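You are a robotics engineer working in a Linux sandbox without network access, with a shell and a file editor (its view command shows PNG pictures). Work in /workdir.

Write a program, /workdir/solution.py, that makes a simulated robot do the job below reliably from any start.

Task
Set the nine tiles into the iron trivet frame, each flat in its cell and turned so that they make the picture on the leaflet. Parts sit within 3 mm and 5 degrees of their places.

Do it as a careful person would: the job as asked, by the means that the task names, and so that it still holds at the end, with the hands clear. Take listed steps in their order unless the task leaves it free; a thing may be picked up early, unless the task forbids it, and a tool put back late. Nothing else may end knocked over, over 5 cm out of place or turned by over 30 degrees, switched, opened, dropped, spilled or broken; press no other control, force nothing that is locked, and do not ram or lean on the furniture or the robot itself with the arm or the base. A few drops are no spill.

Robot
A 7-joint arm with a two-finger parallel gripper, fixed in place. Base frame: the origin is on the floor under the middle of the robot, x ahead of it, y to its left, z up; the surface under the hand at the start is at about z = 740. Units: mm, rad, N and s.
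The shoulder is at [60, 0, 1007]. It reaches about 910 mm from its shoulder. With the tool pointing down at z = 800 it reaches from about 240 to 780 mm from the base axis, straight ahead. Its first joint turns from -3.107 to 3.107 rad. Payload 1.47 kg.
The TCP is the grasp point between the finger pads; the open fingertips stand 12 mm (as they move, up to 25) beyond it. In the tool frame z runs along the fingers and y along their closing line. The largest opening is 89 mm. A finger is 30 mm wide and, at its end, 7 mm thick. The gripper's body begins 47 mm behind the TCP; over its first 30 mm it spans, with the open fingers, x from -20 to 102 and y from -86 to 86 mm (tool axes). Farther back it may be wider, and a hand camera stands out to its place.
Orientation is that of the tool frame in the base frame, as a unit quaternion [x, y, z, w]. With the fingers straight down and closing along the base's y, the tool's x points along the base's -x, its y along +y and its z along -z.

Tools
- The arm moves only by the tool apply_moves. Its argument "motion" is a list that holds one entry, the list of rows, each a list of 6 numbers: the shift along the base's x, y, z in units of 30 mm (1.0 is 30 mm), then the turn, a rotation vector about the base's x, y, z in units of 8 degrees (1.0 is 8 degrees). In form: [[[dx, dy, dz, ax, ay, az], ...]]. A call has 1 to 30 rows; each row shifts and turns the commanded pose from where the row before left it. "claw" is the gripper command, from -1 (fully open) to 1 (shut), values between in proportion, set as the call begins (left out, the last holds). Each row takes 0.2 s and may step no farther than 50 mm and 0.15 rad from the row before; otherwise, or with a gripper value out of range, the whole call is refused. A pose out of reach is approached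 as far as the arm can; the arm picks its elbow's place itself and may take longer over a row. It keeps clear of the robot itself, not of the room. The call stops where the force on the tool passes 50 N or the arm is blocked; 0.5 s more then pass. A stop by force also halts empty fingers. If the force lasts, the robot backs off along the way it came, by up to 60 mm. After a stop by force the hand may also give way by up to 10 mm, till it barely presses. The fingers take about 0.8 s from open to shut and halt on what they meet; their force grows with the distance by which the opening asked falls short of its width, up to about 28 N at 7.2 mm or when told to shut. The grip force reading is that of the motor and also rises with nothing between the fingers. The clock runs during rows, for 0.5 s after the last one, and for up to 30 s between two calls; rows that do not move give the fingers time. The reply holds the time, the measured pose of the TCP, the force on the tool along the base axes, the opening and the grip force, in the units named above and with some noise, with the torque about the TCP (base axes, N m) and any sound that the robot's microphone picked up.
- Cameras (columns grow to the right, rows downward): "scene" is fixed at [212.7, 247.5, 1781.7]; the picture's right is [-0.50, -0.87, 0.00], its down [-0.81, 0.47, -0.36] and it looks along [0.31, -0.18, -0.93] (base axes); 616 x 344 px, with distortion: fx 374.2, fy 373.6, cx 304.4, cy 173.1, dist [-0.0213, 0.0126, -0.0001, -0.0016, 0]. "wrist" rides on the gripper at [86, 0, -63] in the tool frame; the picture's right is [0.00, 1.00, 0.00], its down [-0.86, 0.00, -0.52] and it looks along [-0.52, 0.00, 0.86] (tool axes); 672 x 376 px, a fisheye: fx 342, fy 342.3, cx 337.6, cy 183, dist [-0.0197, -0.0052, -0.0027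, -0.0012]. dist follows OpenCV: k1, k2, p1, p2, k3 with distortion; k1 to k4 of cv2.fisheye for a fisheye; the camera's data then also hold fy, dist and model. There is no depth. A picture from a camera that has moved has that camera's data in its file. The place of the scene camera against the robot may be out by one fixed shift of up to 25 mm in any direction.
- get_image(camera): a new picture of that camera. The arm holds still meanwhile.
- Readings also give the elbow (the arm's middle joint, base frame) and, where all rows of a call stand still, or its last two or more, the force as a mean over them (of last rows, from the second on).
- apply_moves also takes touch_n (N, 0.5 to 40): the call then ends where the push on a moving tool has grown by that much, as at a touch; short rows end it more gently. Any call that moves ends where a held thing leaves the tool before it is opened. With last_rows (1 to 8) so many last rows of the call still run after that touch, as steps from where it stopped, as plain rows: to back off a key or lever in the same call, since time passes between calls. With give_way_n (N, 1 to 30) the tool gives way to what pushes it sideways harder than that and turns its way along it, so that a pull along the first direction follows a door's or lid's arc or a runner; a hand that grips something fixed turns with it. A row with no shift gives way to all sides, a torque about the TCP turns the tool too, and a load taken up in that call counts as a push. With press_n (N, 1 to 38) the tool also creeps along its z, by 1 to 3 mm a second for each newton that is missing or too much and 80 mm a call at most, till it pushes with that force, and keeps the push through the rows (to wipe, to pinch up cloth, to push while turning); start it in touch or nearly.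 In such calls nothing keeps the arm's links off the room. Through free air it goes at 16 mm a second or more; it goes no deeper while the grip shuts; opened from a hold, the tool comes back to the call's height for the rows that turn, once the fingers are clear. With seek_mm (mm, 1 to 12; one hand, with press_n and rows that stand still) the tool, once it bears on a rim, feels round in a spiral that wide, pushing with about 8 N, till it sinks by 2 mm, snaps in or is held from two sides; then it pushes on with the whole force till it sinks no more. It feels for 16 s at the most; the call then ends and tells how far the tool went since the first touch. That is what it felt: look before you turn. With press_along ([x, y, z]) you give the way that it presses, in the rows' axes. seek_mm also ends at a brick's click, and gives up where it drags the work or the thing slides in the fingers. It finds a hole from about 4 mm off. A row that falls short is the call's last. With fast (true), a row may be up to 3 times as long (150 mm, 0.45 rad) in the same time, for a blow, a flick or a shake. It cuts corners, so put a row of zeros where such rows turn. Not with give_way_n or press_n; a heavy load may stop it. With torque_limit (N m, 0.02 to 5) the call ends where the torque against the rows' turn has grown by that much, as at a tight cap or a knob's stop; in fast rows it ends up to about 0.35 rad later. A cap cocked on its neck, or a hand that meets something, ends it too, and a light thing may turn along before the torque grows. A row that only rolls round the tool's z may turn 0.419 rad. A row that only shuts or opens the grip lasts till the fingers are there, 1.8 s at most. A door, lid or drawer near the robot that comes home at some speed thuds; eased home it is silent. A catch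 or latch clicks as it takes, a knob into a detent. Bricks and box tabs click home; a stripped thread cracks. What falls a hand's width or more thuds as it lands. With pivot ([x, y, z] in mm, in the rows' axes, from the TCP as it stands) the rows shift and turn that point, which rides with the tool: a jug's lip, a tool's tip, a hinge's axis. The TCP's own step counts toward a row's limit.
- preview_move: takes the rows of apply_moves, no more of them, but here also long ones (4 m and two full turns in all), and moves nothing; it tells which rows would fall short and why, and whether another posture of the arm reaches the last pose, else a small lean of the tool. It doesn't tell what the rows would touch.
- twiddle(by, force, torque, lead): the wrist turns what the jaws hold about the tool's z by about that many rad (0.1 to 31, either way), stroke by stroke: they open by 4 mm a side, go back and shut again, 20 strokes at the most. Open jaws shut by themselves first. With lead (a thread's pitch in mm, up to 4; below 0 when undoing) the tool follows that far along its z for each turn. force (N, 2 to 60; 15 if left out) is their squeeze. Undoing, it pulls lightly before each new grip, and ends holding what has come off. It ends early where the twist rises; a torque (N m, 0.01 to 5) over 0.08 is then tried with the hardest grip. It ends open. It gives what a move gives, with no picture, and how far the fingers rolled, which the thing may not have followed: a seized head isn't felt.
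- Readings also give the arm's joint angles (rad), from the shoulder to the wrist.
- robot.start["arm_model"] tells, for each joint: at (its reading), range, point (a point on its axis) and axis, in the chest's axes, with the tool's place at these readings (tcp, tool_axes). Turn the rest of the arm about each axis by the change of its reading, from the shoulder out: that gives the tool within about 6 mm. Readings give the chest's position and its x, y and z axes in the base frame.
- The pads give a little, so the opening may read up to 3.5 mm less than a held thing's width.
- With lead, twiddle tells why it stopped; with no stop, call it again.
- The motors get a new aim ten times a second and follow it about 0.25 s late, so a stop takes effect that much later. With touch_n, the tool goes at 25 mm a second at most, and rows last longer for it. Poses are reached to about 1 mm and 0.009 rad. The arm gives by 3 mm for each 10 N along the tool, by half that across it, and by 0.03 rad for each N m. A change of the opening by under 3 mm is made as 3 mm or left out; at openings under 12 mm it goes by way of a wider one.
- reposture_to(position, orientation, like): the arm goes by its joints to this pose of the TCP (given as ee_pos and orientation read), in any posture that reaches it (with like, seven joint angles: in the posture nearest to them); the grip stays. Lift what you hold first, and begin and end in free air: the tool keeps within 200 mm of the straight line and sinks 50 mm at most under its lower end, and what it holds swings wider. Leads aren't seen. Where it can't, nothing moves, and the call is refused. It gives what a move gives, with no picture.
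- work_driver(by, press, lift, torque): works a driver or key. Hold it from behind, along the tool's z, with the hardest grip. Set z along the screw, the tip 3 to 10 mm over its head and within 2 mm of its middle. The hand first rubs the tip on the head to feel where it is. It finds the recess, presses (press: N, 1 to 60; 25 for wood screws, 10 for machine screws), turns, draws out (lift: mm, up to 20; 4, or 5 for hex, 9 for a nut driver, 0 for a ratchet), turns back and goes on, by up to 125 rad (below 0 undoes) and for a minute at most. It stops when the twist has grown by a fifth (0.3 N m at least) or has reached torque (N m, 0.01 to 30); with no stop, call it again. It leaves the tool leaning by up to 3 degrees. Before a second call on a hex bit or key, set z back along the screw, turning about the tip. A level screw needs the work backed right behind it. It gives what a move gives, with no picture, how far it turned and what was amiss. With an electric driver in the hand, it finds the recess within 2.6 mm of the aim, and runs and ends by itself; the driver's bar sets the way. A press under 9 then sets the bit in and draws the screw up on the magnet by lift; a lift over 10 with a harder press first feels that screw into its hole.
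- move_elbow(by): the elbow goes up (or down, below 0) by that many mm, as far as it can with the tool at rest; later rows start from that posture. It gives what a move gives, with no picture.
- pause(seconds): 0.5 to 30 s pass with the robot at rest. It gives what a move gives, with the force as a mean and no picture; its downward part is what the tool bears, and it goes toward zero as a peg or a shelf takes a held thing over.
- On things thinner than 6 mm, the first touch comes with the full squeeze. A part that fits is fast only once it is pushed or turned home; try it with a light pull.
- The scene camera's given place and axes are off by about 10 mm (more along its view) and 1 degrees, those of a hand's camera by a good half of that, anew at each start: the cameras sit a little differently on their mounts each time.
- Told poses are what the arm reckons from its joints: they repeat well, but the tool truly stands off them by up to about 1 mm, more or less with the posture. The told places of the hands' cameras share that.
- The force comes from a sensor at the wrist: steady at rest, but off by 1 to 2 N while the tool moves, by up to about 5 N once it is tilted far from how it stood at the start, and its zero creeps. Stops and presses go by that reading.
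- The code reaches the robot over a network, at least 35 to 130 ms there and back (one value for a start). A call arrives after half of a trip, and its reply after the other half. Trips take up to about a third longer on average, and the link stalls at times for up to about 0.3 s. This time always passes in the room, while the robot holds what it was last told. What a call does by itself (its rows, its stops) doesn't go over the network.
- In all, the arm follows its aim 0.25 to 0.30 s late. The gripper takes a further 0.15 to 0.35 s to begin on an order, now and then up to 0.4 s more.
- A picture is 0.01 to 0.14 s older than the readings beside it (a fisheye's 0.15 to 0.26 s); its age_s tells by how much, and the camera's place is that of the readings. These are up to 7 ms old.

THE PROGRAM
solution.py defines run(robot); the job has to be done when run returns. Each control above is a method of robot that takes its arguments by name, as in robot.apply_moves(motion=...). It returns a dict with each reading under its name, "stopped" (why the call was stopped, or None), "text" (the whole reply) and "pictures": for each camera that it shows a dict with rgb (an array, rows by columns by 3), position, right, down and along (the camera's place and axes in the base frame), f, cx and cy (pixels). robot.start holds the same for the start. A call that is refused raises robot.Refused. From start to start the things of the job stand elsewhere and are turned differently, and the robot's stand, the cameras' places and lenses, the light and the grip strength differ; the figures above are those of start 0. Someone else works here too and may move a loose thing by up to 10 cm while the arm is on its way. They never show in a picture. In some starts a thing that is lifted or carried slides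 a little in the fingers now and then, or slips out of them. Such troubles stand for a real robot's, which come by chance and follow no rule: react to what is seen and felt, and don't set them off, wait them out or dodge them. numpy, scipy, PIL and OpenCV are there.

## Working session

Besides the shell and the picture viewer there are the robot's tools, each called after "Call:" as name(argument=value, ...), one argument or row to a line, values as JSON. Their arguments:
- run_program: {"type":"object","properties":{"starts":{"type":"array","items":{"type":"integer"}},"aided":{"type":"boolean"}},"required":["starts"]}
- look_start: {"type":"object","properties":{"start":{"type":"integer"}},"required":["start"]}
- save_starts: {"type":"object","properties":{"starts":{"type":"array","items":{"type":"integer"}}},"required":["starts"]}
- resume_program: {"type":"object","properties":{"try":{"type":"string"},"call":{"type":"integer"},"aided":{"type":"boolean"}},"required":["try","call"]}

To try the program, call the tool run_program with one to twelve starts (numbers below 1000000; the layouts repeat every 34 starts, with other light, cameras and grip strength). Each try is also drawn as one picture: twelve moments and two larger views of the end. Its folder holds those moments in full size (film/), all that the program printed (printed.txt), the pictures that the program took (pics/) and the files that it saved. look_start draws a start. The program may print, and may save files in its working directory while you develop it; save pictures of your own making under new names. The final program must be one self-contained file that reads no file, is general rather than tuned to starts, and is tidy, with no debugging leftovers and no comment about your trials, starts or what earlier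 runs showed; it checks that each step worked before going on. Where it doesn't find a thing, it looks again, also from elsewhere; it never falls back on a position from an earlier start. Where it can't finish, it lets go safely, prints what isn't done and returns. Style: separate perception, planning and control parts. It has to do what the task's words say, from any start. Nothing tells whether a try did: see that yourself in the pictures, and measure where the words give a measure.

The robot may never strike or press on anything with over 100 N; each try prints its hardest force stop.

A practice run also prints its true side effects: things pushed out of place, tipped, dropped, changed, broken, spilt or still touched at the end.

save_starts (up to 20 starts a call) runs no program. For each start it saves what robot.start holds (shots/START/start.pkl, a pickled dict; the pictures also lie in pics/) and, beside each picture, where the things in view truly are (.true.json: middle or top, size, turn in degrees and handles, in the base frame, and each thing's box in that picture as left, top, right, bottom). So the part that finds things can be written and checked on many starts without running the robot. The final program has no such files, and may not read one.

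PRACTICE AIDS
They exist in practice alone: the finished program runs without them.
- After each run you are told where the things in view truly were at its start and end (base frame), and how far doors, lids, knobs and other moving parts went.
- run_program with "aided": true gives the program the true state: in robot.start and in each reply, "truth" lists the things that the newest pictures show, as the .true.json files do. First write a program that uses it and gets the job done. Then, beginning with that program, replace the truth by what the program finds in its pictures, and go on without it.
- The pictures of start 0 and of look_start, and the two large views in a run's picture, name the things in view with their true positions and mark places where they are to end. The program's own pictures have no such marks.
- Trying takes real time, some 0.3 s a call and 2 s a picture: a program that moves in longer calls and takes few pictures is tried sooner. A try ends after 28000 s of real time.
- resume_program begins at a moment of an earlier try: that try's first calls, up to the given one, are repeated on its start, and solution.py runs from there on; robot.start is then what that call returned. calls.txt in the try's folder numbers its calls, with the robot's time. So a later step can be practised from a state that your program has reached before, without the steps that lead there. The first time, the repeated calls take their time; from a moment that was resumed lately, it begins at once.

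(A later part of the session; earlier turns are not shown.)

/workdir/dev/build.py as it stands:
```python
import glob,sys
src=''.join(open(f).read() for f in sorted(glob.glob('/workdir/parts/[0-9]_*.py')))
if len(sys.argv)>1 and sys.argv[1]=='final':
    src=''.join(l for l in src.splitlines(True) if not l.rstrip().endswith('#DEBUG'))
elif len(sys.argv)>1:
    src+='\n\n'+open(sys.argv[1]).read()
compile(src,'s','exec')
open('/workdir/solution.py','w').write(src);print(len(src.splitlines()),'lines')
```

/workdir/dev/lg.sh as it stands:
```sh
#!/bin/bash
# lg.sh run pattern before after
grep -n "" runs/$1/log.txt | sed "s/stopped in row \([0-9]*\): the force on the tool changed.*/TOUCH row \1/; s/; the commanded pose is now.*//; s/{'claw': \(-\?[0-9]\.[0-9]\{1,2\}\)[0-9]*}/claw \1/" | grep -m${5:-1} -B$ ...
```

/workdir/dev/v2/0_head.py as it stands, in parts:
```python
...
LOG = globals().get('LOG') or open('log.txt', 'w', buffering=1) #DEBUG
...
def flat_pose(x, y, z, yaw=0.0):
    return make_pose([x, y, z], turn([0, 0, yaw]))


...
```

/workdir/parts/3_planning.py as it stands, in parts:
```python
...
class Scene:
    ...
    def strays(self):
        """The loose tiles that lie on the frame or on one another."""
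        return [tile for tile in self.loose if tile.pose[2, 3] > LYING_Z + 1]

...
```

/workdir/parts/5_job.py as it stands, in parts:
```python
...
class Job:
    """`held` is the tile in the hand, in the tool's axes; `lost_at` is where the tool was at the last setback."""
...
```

Call:
run_program(
  starts=[27,28,29,31,32,33],
)

```text
start 27: the program ran to its end; ended at 428 s after 219 calls; force stops 0; side effects: none; picture: runs/012_start27/film.png
truly, at the start (base frame, mm): sunflower tile middle [451.0, 178.0, 745.0], turned 16.0 degrees; petal tile middle [402.0, -59.0, 745.0], turned 45.0 degrees; petal tile middle [490.0, 52.0, 745.0], turned -52.0 degrees; petal tile middle [423.0, -278.0, 745.0], turned 102.0 degrees; petal tile middle [652.0, 373.0, 745.0], turned -17.0 degrees; leaf tile middle [829.0, 276.0, 745.0], turned 105.0 degrees; leaf tile middle [651.0, -216.0, 745.0], turned -72.0 degrees; leaf tile middle [456.0, -180.0, 745.0], turned 168.0 degrees; leaf tile middle [682.0, -307.0, 745.0], turned -180.0 degrees; iron trivet frame middle [655.0, 50.0, 751.0], turned -90.0 degrees
truly, at the end (base frame, mm): sunflower tile middle [655.0, 50.0, 763.0], turned 0.0 degrees; petal tile middle [600.0, 50.0, 763.0], turned 90.0 degrees; petal tile middle [655.0, 104.0, 763.0], turned 0.0 degrees; petal tile middle [656.0, -5.0, 763.0], turned 180.0 degrees; petal tile middle [710.0, 49.0, 763.0], turned -90.0 degrees; leaf tile middle [710.0, 104.0, 763.0], turned -89.0 degrees; leaf tile middle [600.0, 105.0, 763.0], turned 0.0 degrees; leaf tile middle [710.0, -5.0, 763.0], turned 180.0 degrees; leaf tile middle [600.0, -5.0, 763.0], turned 91.0 degrees; iron trivet frame middle [655.0, 50.0, 751.0], turned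 -90.0 degrees
Setback: test drop
Setback: test drop
Setback: test drop
Setback: test drop
Setback: test drop
Setback: test drop
Setback: test drop
All nine tiles lie in their cells.

start 28: the program ran to its end; ended at 435 s after 233 calls; force stops 0; side effects: none; picture: runs/012_start28/film.png
truly, at the start (base frame, mm): sunflower tile middle [580.0, 337.0, 745.0], turned 4.0 degrees; petal tile middle [443.0, -72.0, 745.0], turned -115.0 degrees; petal tile middle [727.0, 275.0, 745.0], turned 108.0 degrees; petal tile middle [529.0, -160.0, 745.0], turned 82.0 degrees; petal tile middle [425.0, 25.0, 745.0], turned 152.0 degrees; leaf tile middle [430.0, 265.0, 745.0], turned -110.0 degrees; leaf tile middle [388.0, 171.0, 745.0], turned 145.0 degrees; leaf tile middle [729.0, -70.0, 745.0], turned 68.0 degrees; leaf tile middle [536.0, -316.0, 745.0], turned -75.0 degrees
truly, at the end (base frame, mm): sunflower tile middle [606.0, 100.0, 763.0], turned 0.0 degrees; petal tile middle [606.0, 45.0, 763.0], turned -180.0 degrees; petal tile middle [661.0, 100.0, 763.0], turned -91.0 degrees; petal tile middle [605.0, 155.0, 763.0], turned 1.0 degrees; petal tile middle [551.0, 99.0, 763.0], turned 90.0 degrees; leaf tile middle [550.0, 155.0, 763.0], turned 0.0 degrees; leaf tile middle [550.0, 46.0, 763.0], turned 90.0 degrees; leaf tile middle [660.0, 45.0, 763.0], turned 180.0 degrees; leaf tile middle [660.0, 155.0, 763.0], turned -90.0 degrees; iron trivet frame middle [605.0, 100.0, 751.0], turned -90.0 degrees
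Setback: a sunflower tile isn't where it was
Setback: test drop
Setback: test drop
Setback: test drop
Setback: test drop
Setback: test drop
Setback: test drop
Setback: test drop
Setback: stopped in row 4: the held thing left the tool; the commanded pose is now the measured one
Setback: stopped in row 12: the held thing left the tool; the commanded pose is now the measured one
All nine tiles lie in their cells.

start 29: the program ran to its end; ended at 468 s after 241 calls; force stops 0; side effects: none; picture: runs/012_start29/film.png
truly, at the start (base frame, mm): sunflower tile middle [722.0, 206.0, 745.0], turned -172.0 degrees; petal tile middle [720.0, -351.0, 745.0], turned -23.0 degrees; petal tile middle [674.0, 382.0, 745.0], turned 111.0 degrees; petal tile middle [774.0, -101.0, 745.0], turned 80.0 degrees; petal tile middle [535.0, 202.0, 745.0], turned 37.0 degrees; leaf tile middle [640.0, 264.0, 745.0], turned -115.0 degrees; leaf tile middle [538.0, -286.0, 745.0], turned 109.0 degrees; leaf tile middle [478.0, -34.0, 745.0], turned -91.0 degrees; leaf tile middle [724.0, -247.0, 745.0], turned -157.0 degrees; iron trivet frame middle [705.0, 50.0, 751.0], turned -90.0 degrees
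truly, at the end (base frame, mm): sunflower tile middle [706.0, 49.0, 763.0], turned 180.0 degrees; petal tile middle [761.0, 50.0, 763.0], turned -90.0 degrees; petal tile middle [706.0, 105.0, 763.0], turned 0.0 degrees; petal tile middle [706.0, -5.0, 763.0], turned -180.0 degrees; petal tile middle [650.0, 50.0, 763.0], turned 90.0 degrees; leaf tile middle [760.0, 105.0, 763.0], turned -91.0 degrees; leaf tile middle [651.0, -4.0, 763.0], turned 90.0 degrees; leaf tile middle [649.0, 105.0, 763.0], turned 0.0 degrees; leaf tile middle [760.0, -5.0, 763.0], turned -180.0 degrees; iron trivet frame middle [705.0, 50.0, 751.0], turned -90.0 degrees
Setback: test drop
Setback: test drop
Setback: stopped in row 14: the held thing left the tool; the commanded pose is now the measured one
Setback: test drop
Setback: test drop
Setback: stopped in row 12: the held thing left the tool; the commanded pose is now the measured one
Setback: test drop
All nine tiles lie in their cells.

start 31: the program ran to its end; ended at 427 s after 221 calls; force stops 0; side effects: none; picture: runs/012_start31/film.png
truly, at the start (base frame, mm): sunflower tile middle [698.0, 226.0, 745.0], turned -129.0 degrees; petal tile middle [607.0, 218.0, 745.0], turned -110.0 degrees; petal tile middle [633.0, 320.0, 745.0], turned -117.0 degrees; petal tile middle [495.0, -263.0, 745.0], turned 44.0 degrees; petal tile middle [538.0, 319.0, 745.0], turned -99.0 degrees; leaf tile middle [665.0, 422.0, 745.0], turned 96.0 degrees; leaf tile middle [512.0, -108.0, 745.0], turned -151.0 degrees; leaf tile middle [671.0, -217.0, 745.0], turned -56.0 degrees; leaf tile middle [750.0, -116.0, 745.0], turned 126.0 degrees
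truly, at the end (base frame, mm): sunflower tile middle [706.0, 51.0, 763.0], turned -90.0 degrees; petal tile middle [761.0, 50.0, 763.0], turned -90.0 degrees; petal tile middle [706.0, 105.0, 763.0], turned 0.0 degrees; petal tile middle [650.0, 50.0, 763.0], turned 90.0 degrees; petal tile middle [704.0, -5.0, 763.0], turned -180.0 degrees; leaf tile middle [650.0, 105.0, 763.0], turned 0.0 degrees; leaf tile middle [760.0, -6.0, 763.0], turned -180.0 degrees; leaf tile middle [760.0, 105.0, 763.0], turned -90.0 degrees; leaf tile middle [651.0, -6.0, 763.0], turned 90.0 degrees; iron trivet frame middle [705.0, 50.0, 751.0], turned -90.0 degrees
Setback: test drop
Setback: test drop
Setback: test drop
Setback: test drop
Setback: test drop
Setback: test drop
Setback: test drop
All nine tiles lie in their cells.

start 32: the program ran to its end; ended at 491 s after 259 calls; force stops 0; side effects: none; picture: runs/012_start32/film.png
truly, at the start (base frame, mm): sunflower tile middle [770.0, 228.0, 745.0], turned -88.0 degrees; petal tile middle [644.0, 208.0, 745.0], turned -155.0 degrees; petal tile middle [430.0, 279.0, 745.0], turned 102.0 degrees; petal tile middle [464.0, -135.0, 745.0], turned -148.0 degrees; petal tile middle [483.0, 178.0, 745.0], turned 11.0 degrees; leaf tile middle [532.0, 360.0, 745.0], turned -49.0 degrees; leaf tile middle [490.0, 16.0, 745.0], turned 29.0 degrees; leaf tile middle [708.0, -191.0, 745.0], turned -67.0 degrees; leaf tile middle [591.0, -318.0, 745.0], turned -91.0 degrees; iron trivet frame middle [655.0, 50.0, 751.0], turned -90.0 degrees
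truly, at the end (base frame, mm): sunflower tile middle [655.0, 50.0, 763.0], turned -90.0 degrees; petal tile middle [711.0, 51.0, 763.0], turned -90.0 degrees; petal tile middle [601.0, 50.0, 763.0], turned 90.0 degrees; petal tile middle [655.0, -5.0, 763.0], turned -180.0 degrees; petal tile middle [656.0, 105.0, 763.0], turned 0.0 degrees; leaf tile middle [711.0, 105.0, 763.0], turned -90.0 degrees; leaf tile middle [600.0, -6.0, 763.0], turned 90.0 degrees; leaf tile middle [711.0, -4.0, 763.0], turned -180.0 degrees; leaf tile middle [599.0, 104.0, 763.0], turned 0.0 degrees; iron trivet frame middle [655.0, 50.0, 751.0], turned -90.0 degrees
Setback: test drop
Setback: test drop
Setback: test drop
Setback: test drop
Setback: test drop
Setback: a leaf tile isn't where it was
Setback: test drop
All nine tiles lie in their cells.

start 33: the program ran to its end; ended at 451 s after 220 calls; force stops 0; side effects: none; picture: runs/012_start33/film.png
truly, at the start (base frame, mm): sunflower tile middle [563.0, 221.0, 745.0], turned 63.0 degrees; petal tile middle [779.0, -359.0, 745.0], turned 112.0 degrees; petal tile middle [416.0, -113.0, 745.0], turned -161.0 degrees; petal tile middle [389.0, -294.0, 745.0], turned 175.0 degrees; petal tile middle [706.0, 82.0, 745.0], turned -135.0 degrees; leaf tile middle [450.0, 24.0, 745.0], turned -8.0 degrees; leaf tile middle [673.0, -316.0, 745.0], turned -36.0 degrees; leaf tile middle [578.0, -433.0, 745.0], turned -65.0 degrees; leaf tile middle [541.0, -352.0, 745.0], turned 97.0 degrees; iron trivet frame middle [605.0, -100.0, 751.0], turned -90.0 degrees
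truly, at the end (base frame, mm): sunflower tile middle [605.0, -101.0, 763.0], turned 90.0 degrees; petal tile middle [660.0, -100.0, 763.0], turned -89.0 degrees; petal tile middle [606.0, -156.0, 763.0], turned -180.0 degrees; petal tile middle [551.0, -100.0, 763.0], turned 90.0 degrees; petal tile middle [605.0, -46.0, 763.0], turned 0.0 degrees; leaf tile middle [550.0, -45.0, 763.0], turned 0.0 degrees; leaf tile middle [660.0, -155.0, 763.0], turned -180.0 degrees; leaf tile middle [659.0, -45.0, 763.0], turned -90.0 degrees; leaf tile middle [549.0, -155.0, 763.0], turned 90.0 degrees; iron trivet frame middle [605.0, -100.0, 751.0], turned -90.0 degrees
Setback: test drop
Setback: test drop
Setback: test drop
Setback: test drop
Setback: test drop
Setback: test drop
Setback: test drop
All nine tiles lie in their cells.
```

```bash
cd /workdir; for r in runs/012_*; do echo "== $r"; grep -E "TESTDROP|PLAN|face at|TROUBLE [^t]|CHECK.*False" $r/log.txt | grep -A3 TESTDROP | grep -v "^--" | cut -c1-150; done | head -170
```

```text
== runs/012_start27
TESTDROP (0, 0) [ -5.6 -12.6   6. ] -1.5 0.0
PLAN sunflower [650.9  38.9 773.7] 89.4 0.0 hold [ 0.   0.  18.7] 0.0 0.0 (0, 0) cost 2.0 
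PLAN petal [490.7  52.4 751. ] 38.4 0.0 hold [ 0.   0.  18.7] 0.0 0.0 (0, 1) cost 0.7 
TESTDROP (0, 1) [-80.  -87.8   5.9] 78.4 0.0
PLAN petal [569.3 -58.7 763.2] 81.9 35.7 hold [ 0.   0.  18.7] 180.0 0.0 (0, 1) cost 0.7 
PLAN petal [403.6 -59.1 751. ] 135.5 0.0 hold [ 0.   0.  18.7] 180.0 0.0 (-1, 0) cost 0.9 
TESTDROP (-1, 0) [-66.2   0.3   6. ] -175.1 0.0
PLAN petal [595.   50.4 771.3] -177.5 6.3 hold [ 0.   0.  25.1] -177.1 0.0 (-1, 0) cost 0.1 SLIDE [601.1  50.6 769. ] -179.9 0.0
  CHECK (-1, 0) 0.98 [6.1 0.3 2.7] 2.3 6.3 False
  face at 1.9
TESTDROP (0, -1) [  1.3 -61.8   6. ] -87.7 0.0
PLAN petal [656.3  -7.4 771.3] -90.6 5.7 hold [ 0.   0.  25.1] 89.9 0.0 (0, -1) cost -2.1 SLIDE [656.3  -4.3 769. ] -89.9 0.0
  CHECK (0, -1) 0.99 [2.8 0.3 2.4] -0.7 5.9 False
  face at 1.8
TESTDROP (-1, -1) [ 65.5 -10.8   6. ] -159.8 0.0
PLAN leaf [722.9  42.1 779.3] -158.9 0.0 hold [ 0.   0.  18.7] 90.0 0.0 (1, -1) cost 2.4 
TESTDROP (1, -1) [ 53.4 -60.5   6. ] -92.6 0.0
PLAN leaf [710.4  -3.9 768.2] -89.8 0.0 hold [ 0.   0.  25.1] 89.5 0.0 (1, -1) cost -3.5 SLIDE [711.3  -4.1 769. ] -89.9 0.0
PLAN leaf [ 652.5 -216.2  751. ] 18.0 0.0 hold [ 0.   0.  18.7] -90.0 0.0 (1, 1) cost 3.1 
TESTDROP (1, 1) [-58.  -43.5   5.9] 0.5 0.0
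PLAN leaf [602.4   4.2 775.4] -1.2 12.4 hold [ 0.   0.  18.7] 0.0 0.0 (-1, 1) cost 5.1 
PLAN leaf [ 683.6 -308.2  751. ] -89.9 0.0 hold [ 0.   0.  18.7] 90.0 0.0 (-1, -1) cost 3.3 
PLAN leaf [828.2 275.4 751. ] -165.4 0.0 hold [ 1.8 -0.  19.6] 180.0 35.0 None cost 13.4 
== runs/012_start28
TESTDROP (0, 0) [-58.7  32.4   6. ] -18.3 0.0
PLAN sunflower [546.6 135.  773.5] -19.2 0.0 hold [ 0.   0.  18.7] 0.0 0.0 (0, 0) cost 0.3 
PLAN petal [425.1  26.5 751. ] -117.8 0.0 hold [ 0.   0.  18.7] 180.0 0.0 (-1, 0) cost 0.7 
TESTDROP (-1, 0) [-43.7   0.5   6. ] 176.6 0.0
PLAN petal [550.6 101.1 769.2] 179.6 0.0 hold [ 0.   0.  25.1] -168.0 0.0 (-1, 0) cost -3.6 SLIDE [550.2 101.7 769. ] 179.7 0.0
PLAN petal [443.8 -69.  751. ] -25.2 0.0 hold [ 0.   0.  18.7] 0.0 0.0 (0, -1) cost 0.8 
TESTDROP (0, -1) [ -2.4 -14.1   6. ] -56.3 0.0
PLAN petal [604.3  94.8 779.8] -60.6 0.0 hold [ 0.   0.  18.7] 0.0 0.0 (0, -1) cost 0.2 
PLAN petal [ 529.6 -157.8  751. ] 172.1 0.0 hold [ 0.   0.  18.7] 180.0 0.0 (0, 1) cost 1.3 
TESTDROP (0, 1) [ 6.1 61.9  6. ] 85.0 0.0
PLAN petal [611.8 165.8 773.6] 83.8 0.0 hold [ 0.   0.  18.7] 0.0 0.0 (1, 0) cost 0.5 
TESTDROP (1, 0) [-93.6  94.4   6. ] 30.4 0.0
PLAN petal [499.9 207.9 762.3] 37.9 31.9 hold [ 0.   0.  18.7] 0.0 0.0 (0, 1) cost 0.7 
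TESTDROP (0, 1) [-3.3 52.5  6. ] 95.8 0.0
PLAN petal [604.7 155.8 768.5] 90.8 0.0 hold [ 0.   0.  25.1] -74.8 0.0 (0, 1) cost -3.0 SLIDE [605.5 156.4 769. ] 89.7 0.0
PLAN petal [727.9 276.3 751. ] -162.5 0.0 hold [ 1.8 -0.  19.6] 180.0 35.0 None cost 10.4 
PLAN petal [588.5 427.9 751. ] -140.9 0.0 hold [ 0.   0.  18.7] 90.0 0.0 (1, 0) cost 3.5 
TESTDROP (1, 0) [59.6  0.7  6. ] -6.6 0.0
PLAN petal [661.8 103.3 771.8] -8.2 6.3 hold [ 0.   0.  25.1] 18.0 0.0 (1, 0) cost 0.8 SLIDE [660.2 101.2 769. ] -0.3 0.0
  CHECK (1, 0) 0.98 [1.9 2.  3.5] -7.7 6.4 False
  face at 1.6
== runs/012_start29
TESTDROP (0, 1) [-1.7 58.4  6. ] 97.4 0.0
PLAN petal [705.2 108.4 773.4] 98.2 0.0 hold [ 0.   0.  18.7] 180.0 0.0 (-1, 0) cost 0.5 
TESTDROP (-1, 0) [ 18.6 -14.8   6. ] 165.8 0.0
PLAN petal [716.1  33.6 779.1] 168.6 0.0 hold [ 0.   0.  18.7] 180.0 0.0 (-1, 0) cost 0.3 
PLAN petal [ 772.7 -101.9  751. ] 169.6 0.0 hold [ 0.   0.  18.7] 180.0 0.0 (0, -1) cost 1.8 
PLAN petal [674.2 380.2 751. ] -160.0 0.0 hold [-1.2  0.  18.3] 180.0 15.0 None cost 9.0 
TESTDROP (1, 0) [58.7 -8.3  6. ] 5.4 0.0
PLAN petal [759.8  44.1 771.4] -3.1 6.0 hold [ 0.   0.  25.1] 6.7 0.0 (1, 0) cost -0.7 SLIDE [760.7  48.7 769. ] -0.8 0.0
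  CHECK (1, 0) 0.98 [-0.9 -5.2  2.5] -2.4 6.1 False
  face at 2.7
TESTDROP (0, -1) [-42.4  72.2   6. ] -88.7 0.0
PLAN petal [660.6 119.3 776.6] -91.8 8.5 hold [ 0.   0.  18.7] 0.0 0.0 (0, -1) cost 0.5 
PLAN leaf [642.4 264.7 751. ] -25.2 0.0 hold [ 0.   0.  18.7] 0.0 0.0 (1, 1) cost 2.7 
TROUBLE stopped in row 12: the held thing left the tool; the commanded pose is now the measured one
TESTDROP (1, -1) [ 51.5 -58.8   6. ] -80.0 0.0
PLAN leaf [758.4  -8.5 774.3] -80.8 14.6 hold [ 0.   0.  25.1] 80.1 0.0 (1, -1) cost 1.7 SLIDE [759.9  -6.3 769. ] -90.8 0.0
  CHECK (1, -1) 0.99 [ 2.8 -1.7  6. ] 10.2 12.8 False
  face at 3.3
== runs/012_start31
TESTDROP (0, 0) [-41.7 -75.3   6. ] 86.1 0.0
PLAN sunflower [664.9 -27.  773.7] -2.8 0.0 hold [ 0.   0.  18.7] 0.0 0.0 (0, 0) cost 0.3 
PLAN petal [608.6 219.5 751. ] -19.3 0.0 hold [ 0.   0.  18.7] 0.0 0.0 (1, 0) cost 0.8 
TESTDROP (1, 0) [-44.5  47.1   6. ] 4.6 0.0
PLAN petal [659.7  99.5 774.4] 5.9 9.4 hold [ 0.   0.  18.7] 0.0 0.0 (1, 0) cost 2.3 
PLAN petal [634.4 321.4 751. ] -26.3 0.0 hold [ 0.   0.  18.7] 0.0 0.0 (0, 1) cost 1.1 
TESTDROP (0, 1) [-70.2 -82.5   6. ] 112.0 0.0
PLAN petal [645.  -65.8 761.5] 92.7 29.2 hold [ 0.   0.  18.7] 0.0 0.0 (0, 1) cost 1.3 
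PLAN petal [ 497.4 -263.9  751. ] 134.7 0.0 hold [ 0.   0.  18.7] 180.0 0.0 (-1, 0) cost 1.3 
TESTDROP (-1, 0) [ 69.6 -37.5   6. ] -165.3 0.0
PLAN petal [769.4   7.3 777.5] -161.1 9.5 hold [ 0.   0.  18.7] -90.0 0.0 (-1, 0) cost 2.6 
PLAN petal [539.2 318.7 751. ] -9.0 0.0 hold [ 0.   0.  18.7] 0.0 0.0 (0, -1) cost 1.4 
TESTDROP (0, -1) [50.9 38.2  6. ] -111.1 0.0
PLAN petal [760.6  94.1 776.9] -108.0 11.4 hold [ 0.   0.  18.7] 90.0 0.0 (0, -1) cost 3.6 
PLAN leaf [ 752.  -115.7  751. ] -143.2 0.0 hold [ 0.   0.  18.7] 90.0 0.0 (-1, -1) cost 2.9 
TESTDROP (-1, -1) [-54.8 -63.6   6. ] -175.5 0.0
PLAN leaf [651.  -11.7 772. ] -178.0 6.7 hold [ 0.   0.  25.1] 176.8 0.0 (-1, -1) cost 0.1 SLIDE [651.1  -4.9 769. ] -179.6 0.0
  CHECK (-1, -1) 0.99 [-0.4  7.2  2.9] 1.5 6.3 False
  face at 1.9
TESTDROP (1, -1) [ 61.8 -65.8   6. ] -87.0 0.0
PLAN leaf [769.2 -13.7 774.3] -85.9 0.0 hold [ 0.   0.  18.7] 180.0 0.0 (1, -1) cost 3.2 
PLAN leaf [ 672.2 -216.7  751. ] 34.2 0.0 hold [ 0.   0.  18.7] 0.0 0.0 (1, 1) cost 3.2 
PLAN leaf [662.6 421.4 751. ] -173.6 0.0 hold [-1.2  0.  18.3] 180.0 15.0 None cost 9.0 
== runs/012_start32
TESTDROP (0, 0) [-62.7  39.6   6. ] 3.1 0.0
PLAN sunflower [593.2  85.5 773.4] 4.1 0.0 hold [ 0.   0.  18.7] 0.0 0.0 (0, 0) cost 0.3 
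PLAN petal [482.7 174.8 751. ] 101.8 0.0 hold [ 0.   0.  18.7] 0.0 0.0 (0, 1) cost 0.7 
TESTDROP (0, 1) [-29.6 -77.1   6. ] 94.8 0.0
PLAN petal [629.1 -29.3 773.9] 98.0 0.0 hold [ 0.   0.  18.7] 0.0 0.0 (0, 1) cost 0.5 
PLAN petal [642.6 207.8 751. ] -64.2 0.0 hold [ 0.   0.  18.7] 0.0 0.0 (1, 0) cost 0.8 
PLAN petal [ 461.7 -138.8  751. ] -57.2 0.0 hold [ 0.   0.  18.7] 0.0 0.0 (0, -1) cost 0.9 
TESTDROP (-1, -1) [-64.3 -55.1   6. ] 176.0 0.0
PLAN leaf [593.7  -6.9 771.5] -177.5 6.2 hold [ 0.   0.  25.1] 176.7 0.0 (-1, -1) cost 0.6 SLIDE [601.5  -7.6 769. ] -179.1 0.0
  CHECK (-1, -1) 0.20 [ 7.8  1.  -4.8] 3.6 16.0 False
  face at 2.0
TESTDROP (1, -1) [ 64.7 -51.5   6. ] -94.4 0.0
PLAN leaf [719.5  -4.4 773.5] -92.0 0.0 hold [ 0.   0.  25.1] 91.6 0.0 (1, -1) cost 1.4 SLIDE [711.5  -5.8 769. ] -89.1 0.0
  CHECK (1, -1) 0.99 [-2.2  8.   5.1] -2.9 0.2 False
  face at 0.2
TESTDROP (-1, 1) [30.  97.1  6. ] 101.5 0.0
PLAN leaf [685.4 172.3 764.1] 68.2 20.1 hold [ 0.   0.  18.7] 0.0 0.0 (-1, 1) cost 2.4 
TROUBLE a leaf tile isn't where it was
PLAN leaf [685.5 171.9 760.8] 62.2 29.4 hold [ 0.6  0.  19.4] 0.0 25.0 None cost 9.7 
TESTDROP (1, 1) [-24.7 -90.    6.1] -27.3 0.0
PLAN leaf [627.2 -80.7 759. ] -33.4 20.7 hold [ 0.   0.  18.7] 90.0 0.0 (1, 1) cost 2.8 
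PLAN leaf [ 592.2 -321.8  751. ] -0.2 0.0 hold [ 0.   0.  18.7] 0.0 0.0 (-1, 1) cost 3.7 
== runs/012_start33
TESTDROP (0, 0) [-11.   -1.5   6. ] 98.0 0.0
PLAN sunflower [ 594.8 -100.   771.2] 3.0 6.6 hold [ 0.   0.  25.1] -13.6 0.0 (0, 0) cost 1.9 SLIDE [604.1 -99.3 769. ] 0.1 0.0
  CHECK (0, 0) 0.16 [-34.2   5.2 -58.3] 12.7 19.4 False
  face at 2.0
TESTDROP (0, -1) [  9.  -51.2   6. ] -92.6 0.0
PLAN petal [ 610.5 -150.7  773.5] -90.6 0.0 hold [ 0.   0.  25.1] 75.3 0.0 (0, -1) cost -0.1 SLIDE [ 604.2 -154.3  769. ] -89.9 0.0
  CHECK (0, -1) 0.99 [-3.5  6.3  5.2] -0.7 0.1 False
  face at 0.1
TESTDROP (0, 1) [-7.  64.1  6. ] 87.6 0.0
PLAN petal [597.6 -35.4 773.4] 88.8 0.0 hold [ 0.   0.  18.7] 180.0 0.0 (-1, 0) cost 0.5 
TESTDROP (-1, 0) [-62.   -4.9   6. ] 169.6 0.0
PLAN petal [ 545.8 -102.   772.7] 167.6 7.3 hold [ 0.   0.  18.7] 180.0 0.0 (0, 1) cost 3.4 
PLAN petal [ 388.2 -293.2  751. ] -95.1 0.0 hold [ 0.   0.  18.7] 180.0 0.0 (-1, 0) cost 1.1 
PLAN petal [ 777.7 -358.8  751. ] -157.9 0.0 hold [ 5.8 -0.  19. ] 180.0 45.0 None cost 11.3 
TESTDROP (1, 0) [57.5  1.7  6. ] -1.5 0.0
PLAN petal [659.1 -99.2 769.3] 1.2 0.0 hold [ 0.   0.  25.1] -10.7 0.0 (1, 0) cost -3.5 SLIDE [659.1 -99.2 769. ] 0.1 0.0
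PLAN leaf [448.6  24.9 751. ] 81.8 0.0 hold [ 0.   0.  18.7] 0.0 0.0 (-1, 1) cost 2.4 
TESTDROP (-1, 1) [-49.3  61.    6. ] 96.7 0.0
PLAN leaf [550.3 -41.5 774.2] 101.3 13.1 hold [ 0.   0.  25.1] -106.1 0.0 (-1, 1) cost 2.4 SLIDE [549.  -44.4 769. ] 90.1 0.0
  CHECK (-1, 1) 0.99 [ 3.1 -1.5  5.8] 11.1 13.2 False
  face at 2.9
TESTDROP (-1, -1) [-95.3  93.1   6. ] -156.7 0.0
PLAN leaf [500.6   6.8 762.6] -140.9 33.2 hold [ 0.   0.  18.7] -90.0 0.0 (-1, -1) cost 3.7 
PLAN leaf [ 671.6 -315.   751. ] 54.0 0.0 hold [ 0.   0.  18.7] 0.0 0.0 (1, -1) cost 3.0 
PLAN leaf [ 576.1 -434.2  751. ] 25.5 0.0 hold [ 0.   0.  18.7] 0.0 0.0 (1, 1) cost 3.4 
```

```bash
cd /workdir && cat > dev/drag_test.py <<'E'
_carries = carries
def carries(scene, tile, lean):
    return [] if lean and tile not in scene.strays() else _carries(scene, tile, lean)
_seat = Job.seat
_done = set()
def _moved_seat(self, cell, quarters):
    n = len(self.scene.filled)
    if n in (3, 7) and n not in _done:
        _done.add(n)
        self.scene.frame = self.scene.frame @ (flat_pose(-25, 30, 0, 0.1) if n == 3 else flat_pose(-4, -3, 0, 0.0))
        print('TESTSHIFT', n, file=LOG)
    _seat(self, cell, quarters)
Job.seat = _moved_seat
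E
python dev/build.py dev/drag_test.py
```

```text
1540 lines
```

Call:
run_program(
  starts=[11,15,25,21],
)

```text
start 11: the program ran to its end; ended at 485 s after 230 calls; force stops 0; side effects: none; picture: runs/013_start11/film.png
truly, at the start (base frame, mm): sunflower tile middle [405.0, 270.0, 745.0], turned 155.0 degrees; petal tile middle [738.0, -366.0, 745.0], turned 123.0 degrees; petal tile middle [665.0, 247.0, 745.0], turned -121.0 degrees; petal tile middle [582.0, -150.0, 745.0], turned 74.0 degrees; petal tile middle [485.0, 317.0, 745.0], turned 173.0 degrees; leaf tile middle [549.0, 234.0, 745.0], turned -2.0 degrees; leaf tile middle [838.0, -213.0, 745.0], turned 170.0 degrees; leaf tile middle [494.0, -242.0, 745.0], turned 83.0 degrees; leaf tile middle [403.0, -258.0, 745.0], turned -32.0 degrees; iron trivet frame middle [655.0, 50.0, 751.0], turned -90.0 degrees
truly, at the end (base frame, mm): sunflower tile middle [656.0, 50.0, 763.0], turned -180.0 degrees; petal tile middle [656.0, 105.0, 763.0], turned 0.0 degrees; petal tile middle [711.0, 49.0, 763.0], turned -90.0 degrees; petal tile middle [601.0, 49.0, 763.0], turned 90.0 degrees; petal tile middle [656.0, -5.0, 763.0], turned 180.0 degrees; leaf tile middle [600.0, 105.0, 763.0], turned 0.0 degrees; leaf tile middle [710.0, -5.0, 763.0], turned 180.0 degrees; leaf tile middle [599.0, -6.0, 763.0], turned 91.0 degrees; leaf tile middle [710.0, 104.0, 763.0], turned -90.0 degrees; iron trivet frame middle [655.0, 50.0, 751.0], turned -90.0 degrees
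Setback: the frame isn't where it was
All nine tiles lie in their cells.

start 15: the program ran to its end; ended at 497 s after 231 calls; force stops 0; side effects: none; picture: runs/013_start15/film.png
truly, at the start (base frame, mm): sunflower tile middle [763.0, 120.0, 745.0], turned 57.0 degrees; petal tile middle [570.0, -260.0, 745.0], turned 164.0 degrees; petal tile middle [458.0, -68.0, 745.0], turned -54.0 degrees; petal tile middle [833.0, -253.0, 745.0], turned 160.0 degrees; petal tile middle [525.0, 32.0, 745.0], turned -106.0 degrees; leaf tile middle [662.0, 223.0, 745.0], turned 65.0 degrees; leaf tile middle [668.0, -217.0, 745.0], turned 50.0 degrees; leaf tile middle [629.0, -347.0, 745.0], turned -147.0 degrees; leaf tile middle [781.0, -377.0, 745.0], turned 84.0 degrees
truly, at the end (base frame, mm): sunflower tile middle [705.0, -50.0, 763.0], turned 90.0 degrees; petal tile middle [705.0, -106.0, 763.0], turned -180.0 degrees; petal tile middle [704.0, 5.0, 763.0], turned 0.0 degrees; petal tile middle [650.0, -51.0, 763.0], turned 90.0 degrees; petal tile middle [759.0, -51.0, 763.0], turned -90.0 degrees; leaf tile middle [650.0, 5.0, 763.0], turned 0.0 degrees; leaf tile middle [650.0, -106.0, 763.0], turned 90.0 degrees; leaf tile middle [760.0, -105.0, 763.0], turned 179.0 degrees; leaf tile middle [761.0, 5.0, 763.0], turned -90.0 degrees; iron trivet frame middle [705.0, -50.0, 751.0], turned -90.0 degrees
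Setback: the fingers missed the tile
Setback: the frame isn't where it was
Setback: the frame isn't where it was
All nine tiles lie in their cells.

start 25: the program ran to its end; ended at 508 s after 231 calls; force stops 0; side effects: none; picture: runs/013_start25/film.png
truly, at the start (base frame, mm): sunflower tile middle [787.0, 402.0, 745.0], turned -38.0 degrees; petal tile middle [630.0, -230.0, 745.0], turned 14.0 degrees; petal tile middle [477.0, 139.0, 745.0], turned -166.0 degrees; petal tile middle [748.0, -211.0, 745.0], turned -108.0 degrees; petal tile middle [690.0, 221.0, 745.0], turned -92.0 degrees; leaf tile middle [652.0, 394.0, 745.0], turned -144.0 degrees; leaf tile middle [631.0, -319.0, 745.0], turned -137.0 degrees; leaf tile middle [534.0, -239.0, 745.0], turned 101.0 degrees; leaf tile middle [560.0, -137.0, 745.0], turned 134.0 degrees; iron trivet frame middle [655.0, 50.0, 751.0], turned -90.0 degrees
truly, at the end (base frame, mm): sunflower tile middle [656.0, 50.0, 763.0], turned 0.0 degrees; petal tile middle [600.0, 49.0, 763.0], turned 90.0 degrees; petal tile middle [655.0, -5.0, 763.0], turned -180.0 degrees; petal tile middle [656.0, 105.0, 763.0], turned 0.0 degrees; petal tile middle [711.0, 49.0, 763.0], turned -90.0 degrees; leaf tile middle [710.0, 105.0, 763.0], turned -90.0 degrees; leaf tile middle [710.0, -6.0, 763.0], turned 180.0 degrees; leaf tile middle [599.0, 105.0, 763.0], turned 0.0 degrees; leaf tile middle [601.0, -5.0, 763.0], turned 90.0 degrees; iron trivet frame middle [655.0, 50.0, 751.0], turned -90.0 degrees
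Setback: the frame isn't where it was
Setback: the frame isn't where it was
Setback: stopped in row 4: the held thing left the tool; the commanded pose is now the measured one
All nine tiles lie in their cells.

start 21: the program ran to its end; ended at 636 s after 309 calls; force stops 0; side effects: none; picture: runs/013_start21/film.png
truly, at the start (base frame, mm): sunflower tile middle [730.0, 249.0, 745.0], turned 148.0 degrees; petal tile middle [681.0, -359.0, 745.0], turned -127.0 degrees; petal tile middle [739.0, 361.0, 745.0], turned 80.0 degrees; petal tile middle [756.0, -190.0, 745.0], turned 3.0 degrees; petal tile middle [545.0, 358.0, 745.0], turned -136.0 degrees; leaf tile middle [587.0, 218.0, 745.0], turned -37.0 degrees; leaf tile middle [472.0, -254.0, 745.0], turned -27.0 degrees; leaf tile middle [475.0, 84.0, 745.0], turned -167.0 degrees; leaf tile middle [419.0, -55.0, 745.0], turned 93.0 degrees
truly, at the end (base frame, mm): sunflower tile middle [656.0, 50.0, 763.0], turned -180.0 degrees; petal tile middle [655.0, -6.0, 763.0], turned 180.0 degrees; petal tile middle [711.0, 50.0, 763.0], turned -90.0 degrees; petal tile middle [601.0, 50.0, 763.0], turned 90.0 degrees; petal tile middle [656.0, 105.0, 763.0], turned 0.0 degrees; leaf tile middle [599.0, 106.0, 763.0], turned 0.0 degrees; leaf tile middle [710.0, -4.0, 763.0], turned 180.0 degrees; leaf tile middle [709.0, 105.0, 763.0], turned -90.0 degrees; leaf tile middle [601.0, -4.0, 763.0], turned 90.0 degrees; iron trivet frame middle [655.0, 50.0, 751.0], turned -90.0 degrees
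Setback: the fingers missed the tile
Setback: stopped in row 4: the held thing left the tool; the commanded pose is now the measured one
Setback: the frame isn't where it was
Setback: stopped in row 4: the held thing left the tool; the commanded pose is now the measured one
Setback: stopped in row 12: the held thing left the tool; the commanded pose is now the measured one
Setback: the frame isn't where it was
Setback: stopped in row 1: the held thing left the tool; the commanded pose is now the measured one
Setback: stopped in row 17: the held thing left the tool; the commanded pose is now the measured one
All nine tiles lie in their cells.
```

```bash
cd /workdir && for r in runs/013_*; do echo "== $r"; grep -E "TESTSHIFT|PLAN.*SLIDE|face at|TROUBLE [^s]|CHECK.*False|^mount" $r/log.txt | cut -c1-190; done; W=200 dev/lg.sh 013_start11 "SLIDE" 0 16 1;  W=220 dev/lg.sh 013_start11 "TESTSHIFT 7" 0 14 1
```

```text
== runs/013_start11
mount [  3.14  -2.12 -14.47] [ 0.1  -0.49  0.41] frame [653.8  49.7 763. ] [ 0.    0.01 -0.65] [(84, 84), (63, 63), (168, 168), (168, 168), (84, 84), (91, 89)] [0.13 0.43]
mount [ -0.45  -2.63 -14.72] [ 0.16 -0.04 -0.01] frame [654.5  51.  763. ] [-0.01  0.    0.58] [(168, 168), (123, 119), (148, 140), (122, 115), (168, 164)] [0.21 0.46]
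TESTSHIFT 3
TROUBLE the frame isn't where it was
mount [  1.18  -1.55 -14.55] [ 0.1  -0.4   0.37] frame [653.6  50.7 763. ] [ 0.    0.01 -0.48] [(122, 118), (71, 61), (124, 109), (168, 165), (81, 80), (61, 60)] [0.14 0.41]
mount [ -0.69  -2.69 -14.72] [0.1  0.03 0.07] frame [654.5  51.  763. ] [-0.01 -0.03  0.43] [(168, 168), (123, 120), (150, 133), (120, 116), (168, 159)] [0.21 0.51]
PLAN petal [ 738.  -366.3  751. ] -146.2 0.0 hold [-3.7  7.1 28.1] 117.9 15.0 None cost 15.2 SLIDE [ 700.5 -301.4  751. ] -146.2 0.0
  face at 0.7
TESTSHIFT 7
  CHECK (1, 1) 0.99 [1.6 0.3 1.9] -0.7 5.8 False
PLAN leaf [706.7 103.6 770.9] -0.3 5.8 hold [ 0.   0.  25.1] 9.4 0.0 (1, 1) cost -2.9 SLIDE [705.1 103.4 769. ] 0.4 0.0
  CHECK (1, 1) 0.98 [1.7 0.3 2.4] -1.0 5.6 False
  face at 1.8
  CHECK (1, 1) 0.99 [ 4.3 -0.7 -0.3] -0.3 0.4 False
mount [ -0.23  -2.03 -14.86] [ 0.08 -0.31  0.26] frame [653.   51.1 763. ] [-0.    0.   -0.31] [(58, 58), (57, 56), (87, 81), (67, 60), (125, 98), (161, 147)] [0.14 0.48]
mount [ -0.47  -2.42 -14.85] [ 0.16 -0.04 -0.01] frame [654.4  51.1 763. ] [-0.03 -0.02  0.35] [(163, 148), (107, 104), (123, 93), (107, 102), (158, 145)] [0.21 0.5 ]
PLAN leaf [707.6 104.5 769. ] 0.5 0.0 hold [ 0.   0.  25.1] -21.4 0.0 (1, 1) cost -2.7 SLIDE [709.  106.5 769. ] 0.5 0.0
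PLAN leaf [ 843.1 -214.9  751. ] -99.4 0.0 hold [ 2.9 -6.5 28.3] 114.1 45.0 None cost 20.0 SLIDE [ 743.1 -214.9  751. ] -99.4 0.0
  face at 0.5
== runs/013_start15
mount [-0.94  2.81 -6.54] [-0.17 -0.47  0.19] frame [704.1 -50.4 763. ] [ 0.    0.   -0.13] [(84, 84), (78, 77), (168, 168), (126, 126), (84, 84), (79, 78)] [0.11 0.27]
mount [-2.08  2.21 -6.47] [-0.27 -0.12  0.01] frame [705.2 -51.8 763. ] [-0.05  0.03  0.19] [(140, 126), (100, 83), (119, 107), (93, 77), (130, 126)] [0.15 0.48]
TROUBLE the fingers missed the tile
TESTSHIFT 3
TROUBLE the frame isn't where it was
mount [-2.05  3.05 -6.63] [-0.15 -0.49  0.1 ] frame [704.5 -49.4 763. ] [-0.   -0.   -0.11] [(126, 124), (143, 137), (83, 81), (125, 122), (69, 75), (53, 56)] [0.1  0.26]
mount [-2.07  2.46 -6.48] [-0.27 -0.15 -0.01] frame [705.1 -51.8 763. ] [-0.03  0.02  0.16] [(138, 124), (100, 84), (118, 106), (91, 76), (126, 126)] [0.17 0.46]
PLAN petal [ 831.5 -253.3  751. ] -110.0 0.0 hold [ 0.1 -2.1 29.1] 91.9 35.0 None cost 16.8 SLIDE [ 744.9 -203.3  751. ] -110.0 0.0
  face at -1.1
TESTSHIFT 7
TROUBLE the frame isn't where it was
mount [ 0.    2.26 -5.76] [-0.36 -0.48  0.23] frame [702.4 -50.8 763. ] [ 0.    0.   -0.09] [(59, 57), (61, 60), (126, 103), (86, 61), (62, 59), (68, 58)] [0.12 0.36]
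mount [-2.05  2.36 -6.43] [-0.27 -0.13  0.02] frame [705.1 -51.8 763. ] [-0.05  0.03  0.19] [(132, 105), (76, 64), (109, 70), (78, 64), (129, 102)] [0.18 0.45]
PLAN leaf [ 782.8 -382.1  751. ] 174.2 0.0 hold [ 1.9 -0.8 29.1] 157.9 35.0 None cost 16.9 SLIDE [ 674.6 -319.6  751. ] 174.2 0.0
  face at -1.2
  CHECK (-1, 0) 0.27 [ 11.    7.8 -15.4] 4.7 21.1 False
== runs/013_start21
mount [0.28 2.97 4.35] [-0.12  0.88  0.26] frame [654.3  49.4 763. ] [ 0.01  0.   -0.31] [(84, 84), (70, 70), (168, 168), (168, 168), (84, 84), (84, 84)] [0.17 0.52]
mount [-2.46  2.33  2.81] [-0.01  0.66  0.52] frame [656.   51.3 763. ] [ 0.03 -0.02 -0.3 ] [(126, 126), (82, 76), (118, 118), (83, 76), (126, 126)] [0.19 0.4 ]
TROUBLE the fingers missed the tile
PLAN petal [ 758.3 -188.3  751. ] 92.1 0.0 hold [-2.4 -7.6 28.1] -107.2 15.0 None cost 13.5 SLIDE [ 736.7 -175.8  751. ] 92.1 0.0
  face at 0.2
TESTSHIFT 3
TROUBLE the frame isn't where it was
mount [-1.21  3.05  3.77] [-0.14  0.92  0.23] frame [654.6  50.2 763. ] [0.01 0.01 0.57] [(116, 113), (51, 34), (137, 125), (168, 166), (82, 81), (47, 47)] [0.18 0.58]
mount [-2.01  2.    2.73] [-0.04  0.56  0.44] frame [656.   51.4 763. ] [ 0.04 -0.02 -0.31] [(126, 124), (80, 74), (117, 117), (81, 74), (125, 124)] [0.19 0.44]
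PLAN petal [737.8 363.9 751. ] 169.8 0.0 hold [-6.3 -5.  28.1] -141.6 15.0 None cost 15.0 SLIDE [662.8 363.9 751. ] 169.8 0.0
  face at -0.1
TESTSHIFT 7
TROUBLE the frame isn't where it was
mount [0.47 2.76 3.84] [-0.08  0.89  0.26] frame [655.   49.1 763. ] [ 0.01 -0.   -0.02] [(60, 59), (59, 57), (168, 141), (167, 154), (62, 60), (82, 77)] [0.16 0.41]
mount [-2.54  2.39  2.83] [0.02 0.72 0.53] frame [656.   51.3 763. ] [ 0.02 -0.01 -0.36] [(126, 105), (66, 59), (101, 76), (65, 57), (119, 106)] [0.12 0.32]
  CHECK (-1, 0) 0.42 [  7.4   5.9 -11.1] -2.4 17.9 False
== runs/013_start25
mount [ 0.27 -2.    3.72] [ 0.05 -0.54 -0.02] frame [654.4  49.3 763. ] [0.   0.01 0.37] [(84, 84), (80, 80), (168, 168), (168, 168), (84, 84), (84, 84)] [0.12 0.55]
mount [-3.31 -2.7   3.31] [ 0.04 -0.3  -0.05] frame [655.7  50.9 763. ] [-0.03  0.    0.07] [(127, 126), (92, 82), (122, 120), (91, 86), (119, 127)] [0.14 0.36]
PLAN sunflower [786.6 401.1 751. ] 51.9 0.0 hold [-1.9  0.8 29.1] -23.0 35.0 None cost 20.9 SLIDE [656.6 476.1 751. ] 51.9 0.0
  face at -0.1
PLAN sunflower [656.6 476.1 751. ] 51.9 0.0 hold [ 7.8 -1.8 28.1] -13.3 15.0 None cost 14.3 SLIDE [613.3 451.1 751. ] 51.9 0.0
  face at 0.0
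TESTSHIFT 3
TROUBLE the frame isn't where it was
mount [-1.92 -1.72  3.6 ] [ 0.09 -0.44 -0.1 ] frame [654.9  50.2 763. ] [0.   0.01 0.23] [(126, 122), (47, 44), (135, 125), (168, 163), (77, 78), (52, 53)] [0.12 0.43]
mount [-3.21 -2.83  3.19] [ 0.02 -0.33 -0.12] frame [655.7  51.  763. ] [-0.01  0.01  0.05] [(130, 124), (89, 78), (117, 120), (82, 83), (122, 126)] [0.17 0.52]
TESTSHIFT 7
TROUBLE the frame isn't where it was
mount [-1.49 -2.    3.21] [ 0.09 -0.47 -0.1 ] frame [654.5  50.1 763. ] [ 0.    0.   -0.18] [(54, 57), (58, 56), (84, 70), (65, 60), (103, 66), (168, 111)] [0.09 0.25]
mount [-3.36 -2.93  3.24] [-0.   -0.29 -0.06] frame [655.8  50.9 763. ] [-0.02  0.02  0.  ] [(123, 88), (64, 53), (111, 101), (79, 74), (123, 124)] [0.15 0.35]
161:PLAN petal [ 738.  -366.3  751. ] -146.2 0.0 hold [-3.7  7.1 28.1] 117.9 15.0 None cost 15.2 SLIDE [ 700.5 -301.4  751. ] -146.2 0.0
162:   move 14 claw -0.35 to [ 745.1 -370.1  824.1] -28.4 15.0 err [-0.2 -0.1 -0.7] [0.1 0.  0.1] q [-0.4   1.2  -0.26  0.67  0.28  1.03 -0.09] o 60.1 F [-0.2, -0.3, -0.3] t 231.2 
163:  picture 39
164:  seen [('petal', '[ 737.2 -364.8  751.2] -146.0 0.9', 0.99)]
165:   move 1 {} to [ 744.2 -368.6  824.1] -28.2 15.0 err [-0.1 -0.2 -0.1] [ 0.1  0.  -0.1] q [-0.4   1.18 -0.26  0.7   0.28  1.02 -0.09] o 60.1 F [-0.3, -0.3, -0.3] t 232.1 
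166:   move 2 claw 0.54 to [ 744.2 -368.7  824.1] -28.2 15.0 err [-0.1 -0.1 -0.1] [ 0.1  0.  -0.1] q [-0.4   1.18 -0.26  0.7   0.28  1.02 -0.09] o 20.0 F [-0.3, -0.3, -0.2] t 233.7 
167:   move 19 {'touch_n': 3.0} to [ 744.2 -368.6  773.1] -28.2 15.0 err [0.2 0.2 6.7] [ 0.1  0.  -0.1] q [-0.4   1.25 -0.26  0.71  0.29  0.94 -0.09] o 20.0 F [-0.4, 0.0, 0.5] t 238.1 TOUCH row 16
168:  face at 0.7
169:   move 23 {'press_n': 5.0, 'press_along': [0, 0, -1]} to [ 707.6 -305.2  779.8] -28.4 15.0 err [ 1.7 -2.8  0. ] [-0.2 -0.4  0.1] q [-0.25  0.92 -0.26  1.32  0.3   0.66 -0.11] o 20.0 F [0.8, -2.0,
170:   move 2 {} to [ 709.3 -308.   799.8] -28.3 15.4 err [-1.3  2.4 -6.3] [ 0.1  0.7 -0.5] q [-0.24  0.9  -0.28  1.33  0.29  0.7  -0.09] o 20.0 F [-0.2, -0.2, -0.5] t 244.3 
171:   move 2 claw -0.35 to [ 708.  -305.6  793.5] -28.7 14.8 err [ 0.1 -0.2  0.5] [-0.  -0.1  0. ] q [-0.24  0.9  -0.28  1.33  0.29  0.7  -0.09] o 60.1 F [-0.1, -0.3, -0.4] t 245.8 
172:   move 7 {} to [ 708.  -305.7  838.6] -28.7 14.8 err [ 0.1 -0.4  0.5] [-0.  -0.1  0. ] q [-0.23  0.83 -0.29  1.31  0.27  0.78 -0.08] o 60.1 F [-0.1, -0.2, -0.4] t 247.8 
173:PLAN petal [ 700.5 -301.4  751. ] -146.2 0.0 hold [ 0.   0.  18.7] 0.0 0.0 (0, 1) cost 1.7 
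174:   move 23 claw -0.35 to [ 700.5 -301.4  814.7] -146.2 0.0 err [-0.6 -0.6  0.4] [-0.1  0.2 -0. ] q [-0.21  1.14 -0.56  0.8   0.53  1.3   1.93] o 60.1 F [0.0, -0.2, -0.3] t 253.1 
175:  picture 40
176:  seen [('petal', '[ 702.8 -304.9  751. ] -146.0 0.5', 0.99)]
177:   move 11 {'touch_n': 3.0} to [ 702.8 -304.9  769.7] -146.0 0.0 err [-0.3 -0.1 -0.7] [-0.1  0.1  0.2] q [-0.22  1.22 -0.55  0.78  0.54  1.24  1.92] o 60.1 F [0.0, -0.4, -0.4] t 256.8 
236:TESTSHIFT 7
237:   move 22 {} to [705.1 103.4 814.7] 0.4 0.0 err [-0.8  0.8 -0.4] [ 0.5 -0.5  0.4] q [ 0.24  0.78 -0.11  1.35  0.1   1.    0.09] o 49.9 F [-0.3, -0.5, -1.0] t 337.9 
238:  picture 50
239:  held 0.96 [-2.7  0.9 -1. ] 0.3 0.6 tilt [-0.22  0.59  0.26]
240:  frame fit [-0.   2.3  0.4] [ 0.03 -0.01  0.02] [43.  0.] 41 of 49
241:   move 13 {'touch_n': 3.0} to [707.6 104.6 787.2] 0.2 0.6 err [-0.3  0.8  6.4] [ 0.5 -0.3  0.1] q [ 0.23  0.82 -0.11  1.35  0.11  0.96  0.09] o 49.9 F [0.0, -0.3, -0.3] t 340.8 TOUCH row 10
242:  down at 4.4
243:   move 2 claw -0.35 to [707.6 104.6 793.6] 0.2 0.6 err [-0.3  0.8  0. ] [ 0.5 -0.3  0.1] q [ 0.23  0.82 -0.11  1.35  0.11  0.96  0.09] o 60.1 F [-0.2, -0.3, -0.5] t 342.2 
244:   move 7 {} to [707.6 104.8 838.6] 0.2 0.6 err [-0.9  0.6 -0.3] [ 0.5 -0.3  0.1] q [ 0.23  0.76 -0.11  1.33  0.1   1.04  0.1 ] o 60.1 F [-0.1, -0.3, -0.5] t 344.1 
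245:  picture 51
246:  frame fit [-0.    2.28  0.53] [ 0.01 -0.02  0.02] [55.  0.] 54 of 65
247:  CHECK (1, 1) 0.99 [1.6 0.3 1.9] -0.7 5.8 False
248:PLAN leaf [706.7 103.6 770.9] -0.3 5.8 hold [ 0.   0.  25.1] 9.4 0.0 (1, 1) cost -2.9 SLIDE [705.1 103.4 769. ] 0.4 0.0
249:   move 5 claw -0.35 to [706.7 103.6 823.5] 9.1 0.0 err [-0.2  0.4 -0.1] [ 0.4 -0.2  0.2] q [ 0.22  0.78 -0.08  1.32  0.07  1.03 -0.04] o 60.1 F [-0.2, -0.4, -0.4] t 346.0 
250:  picture 52
```

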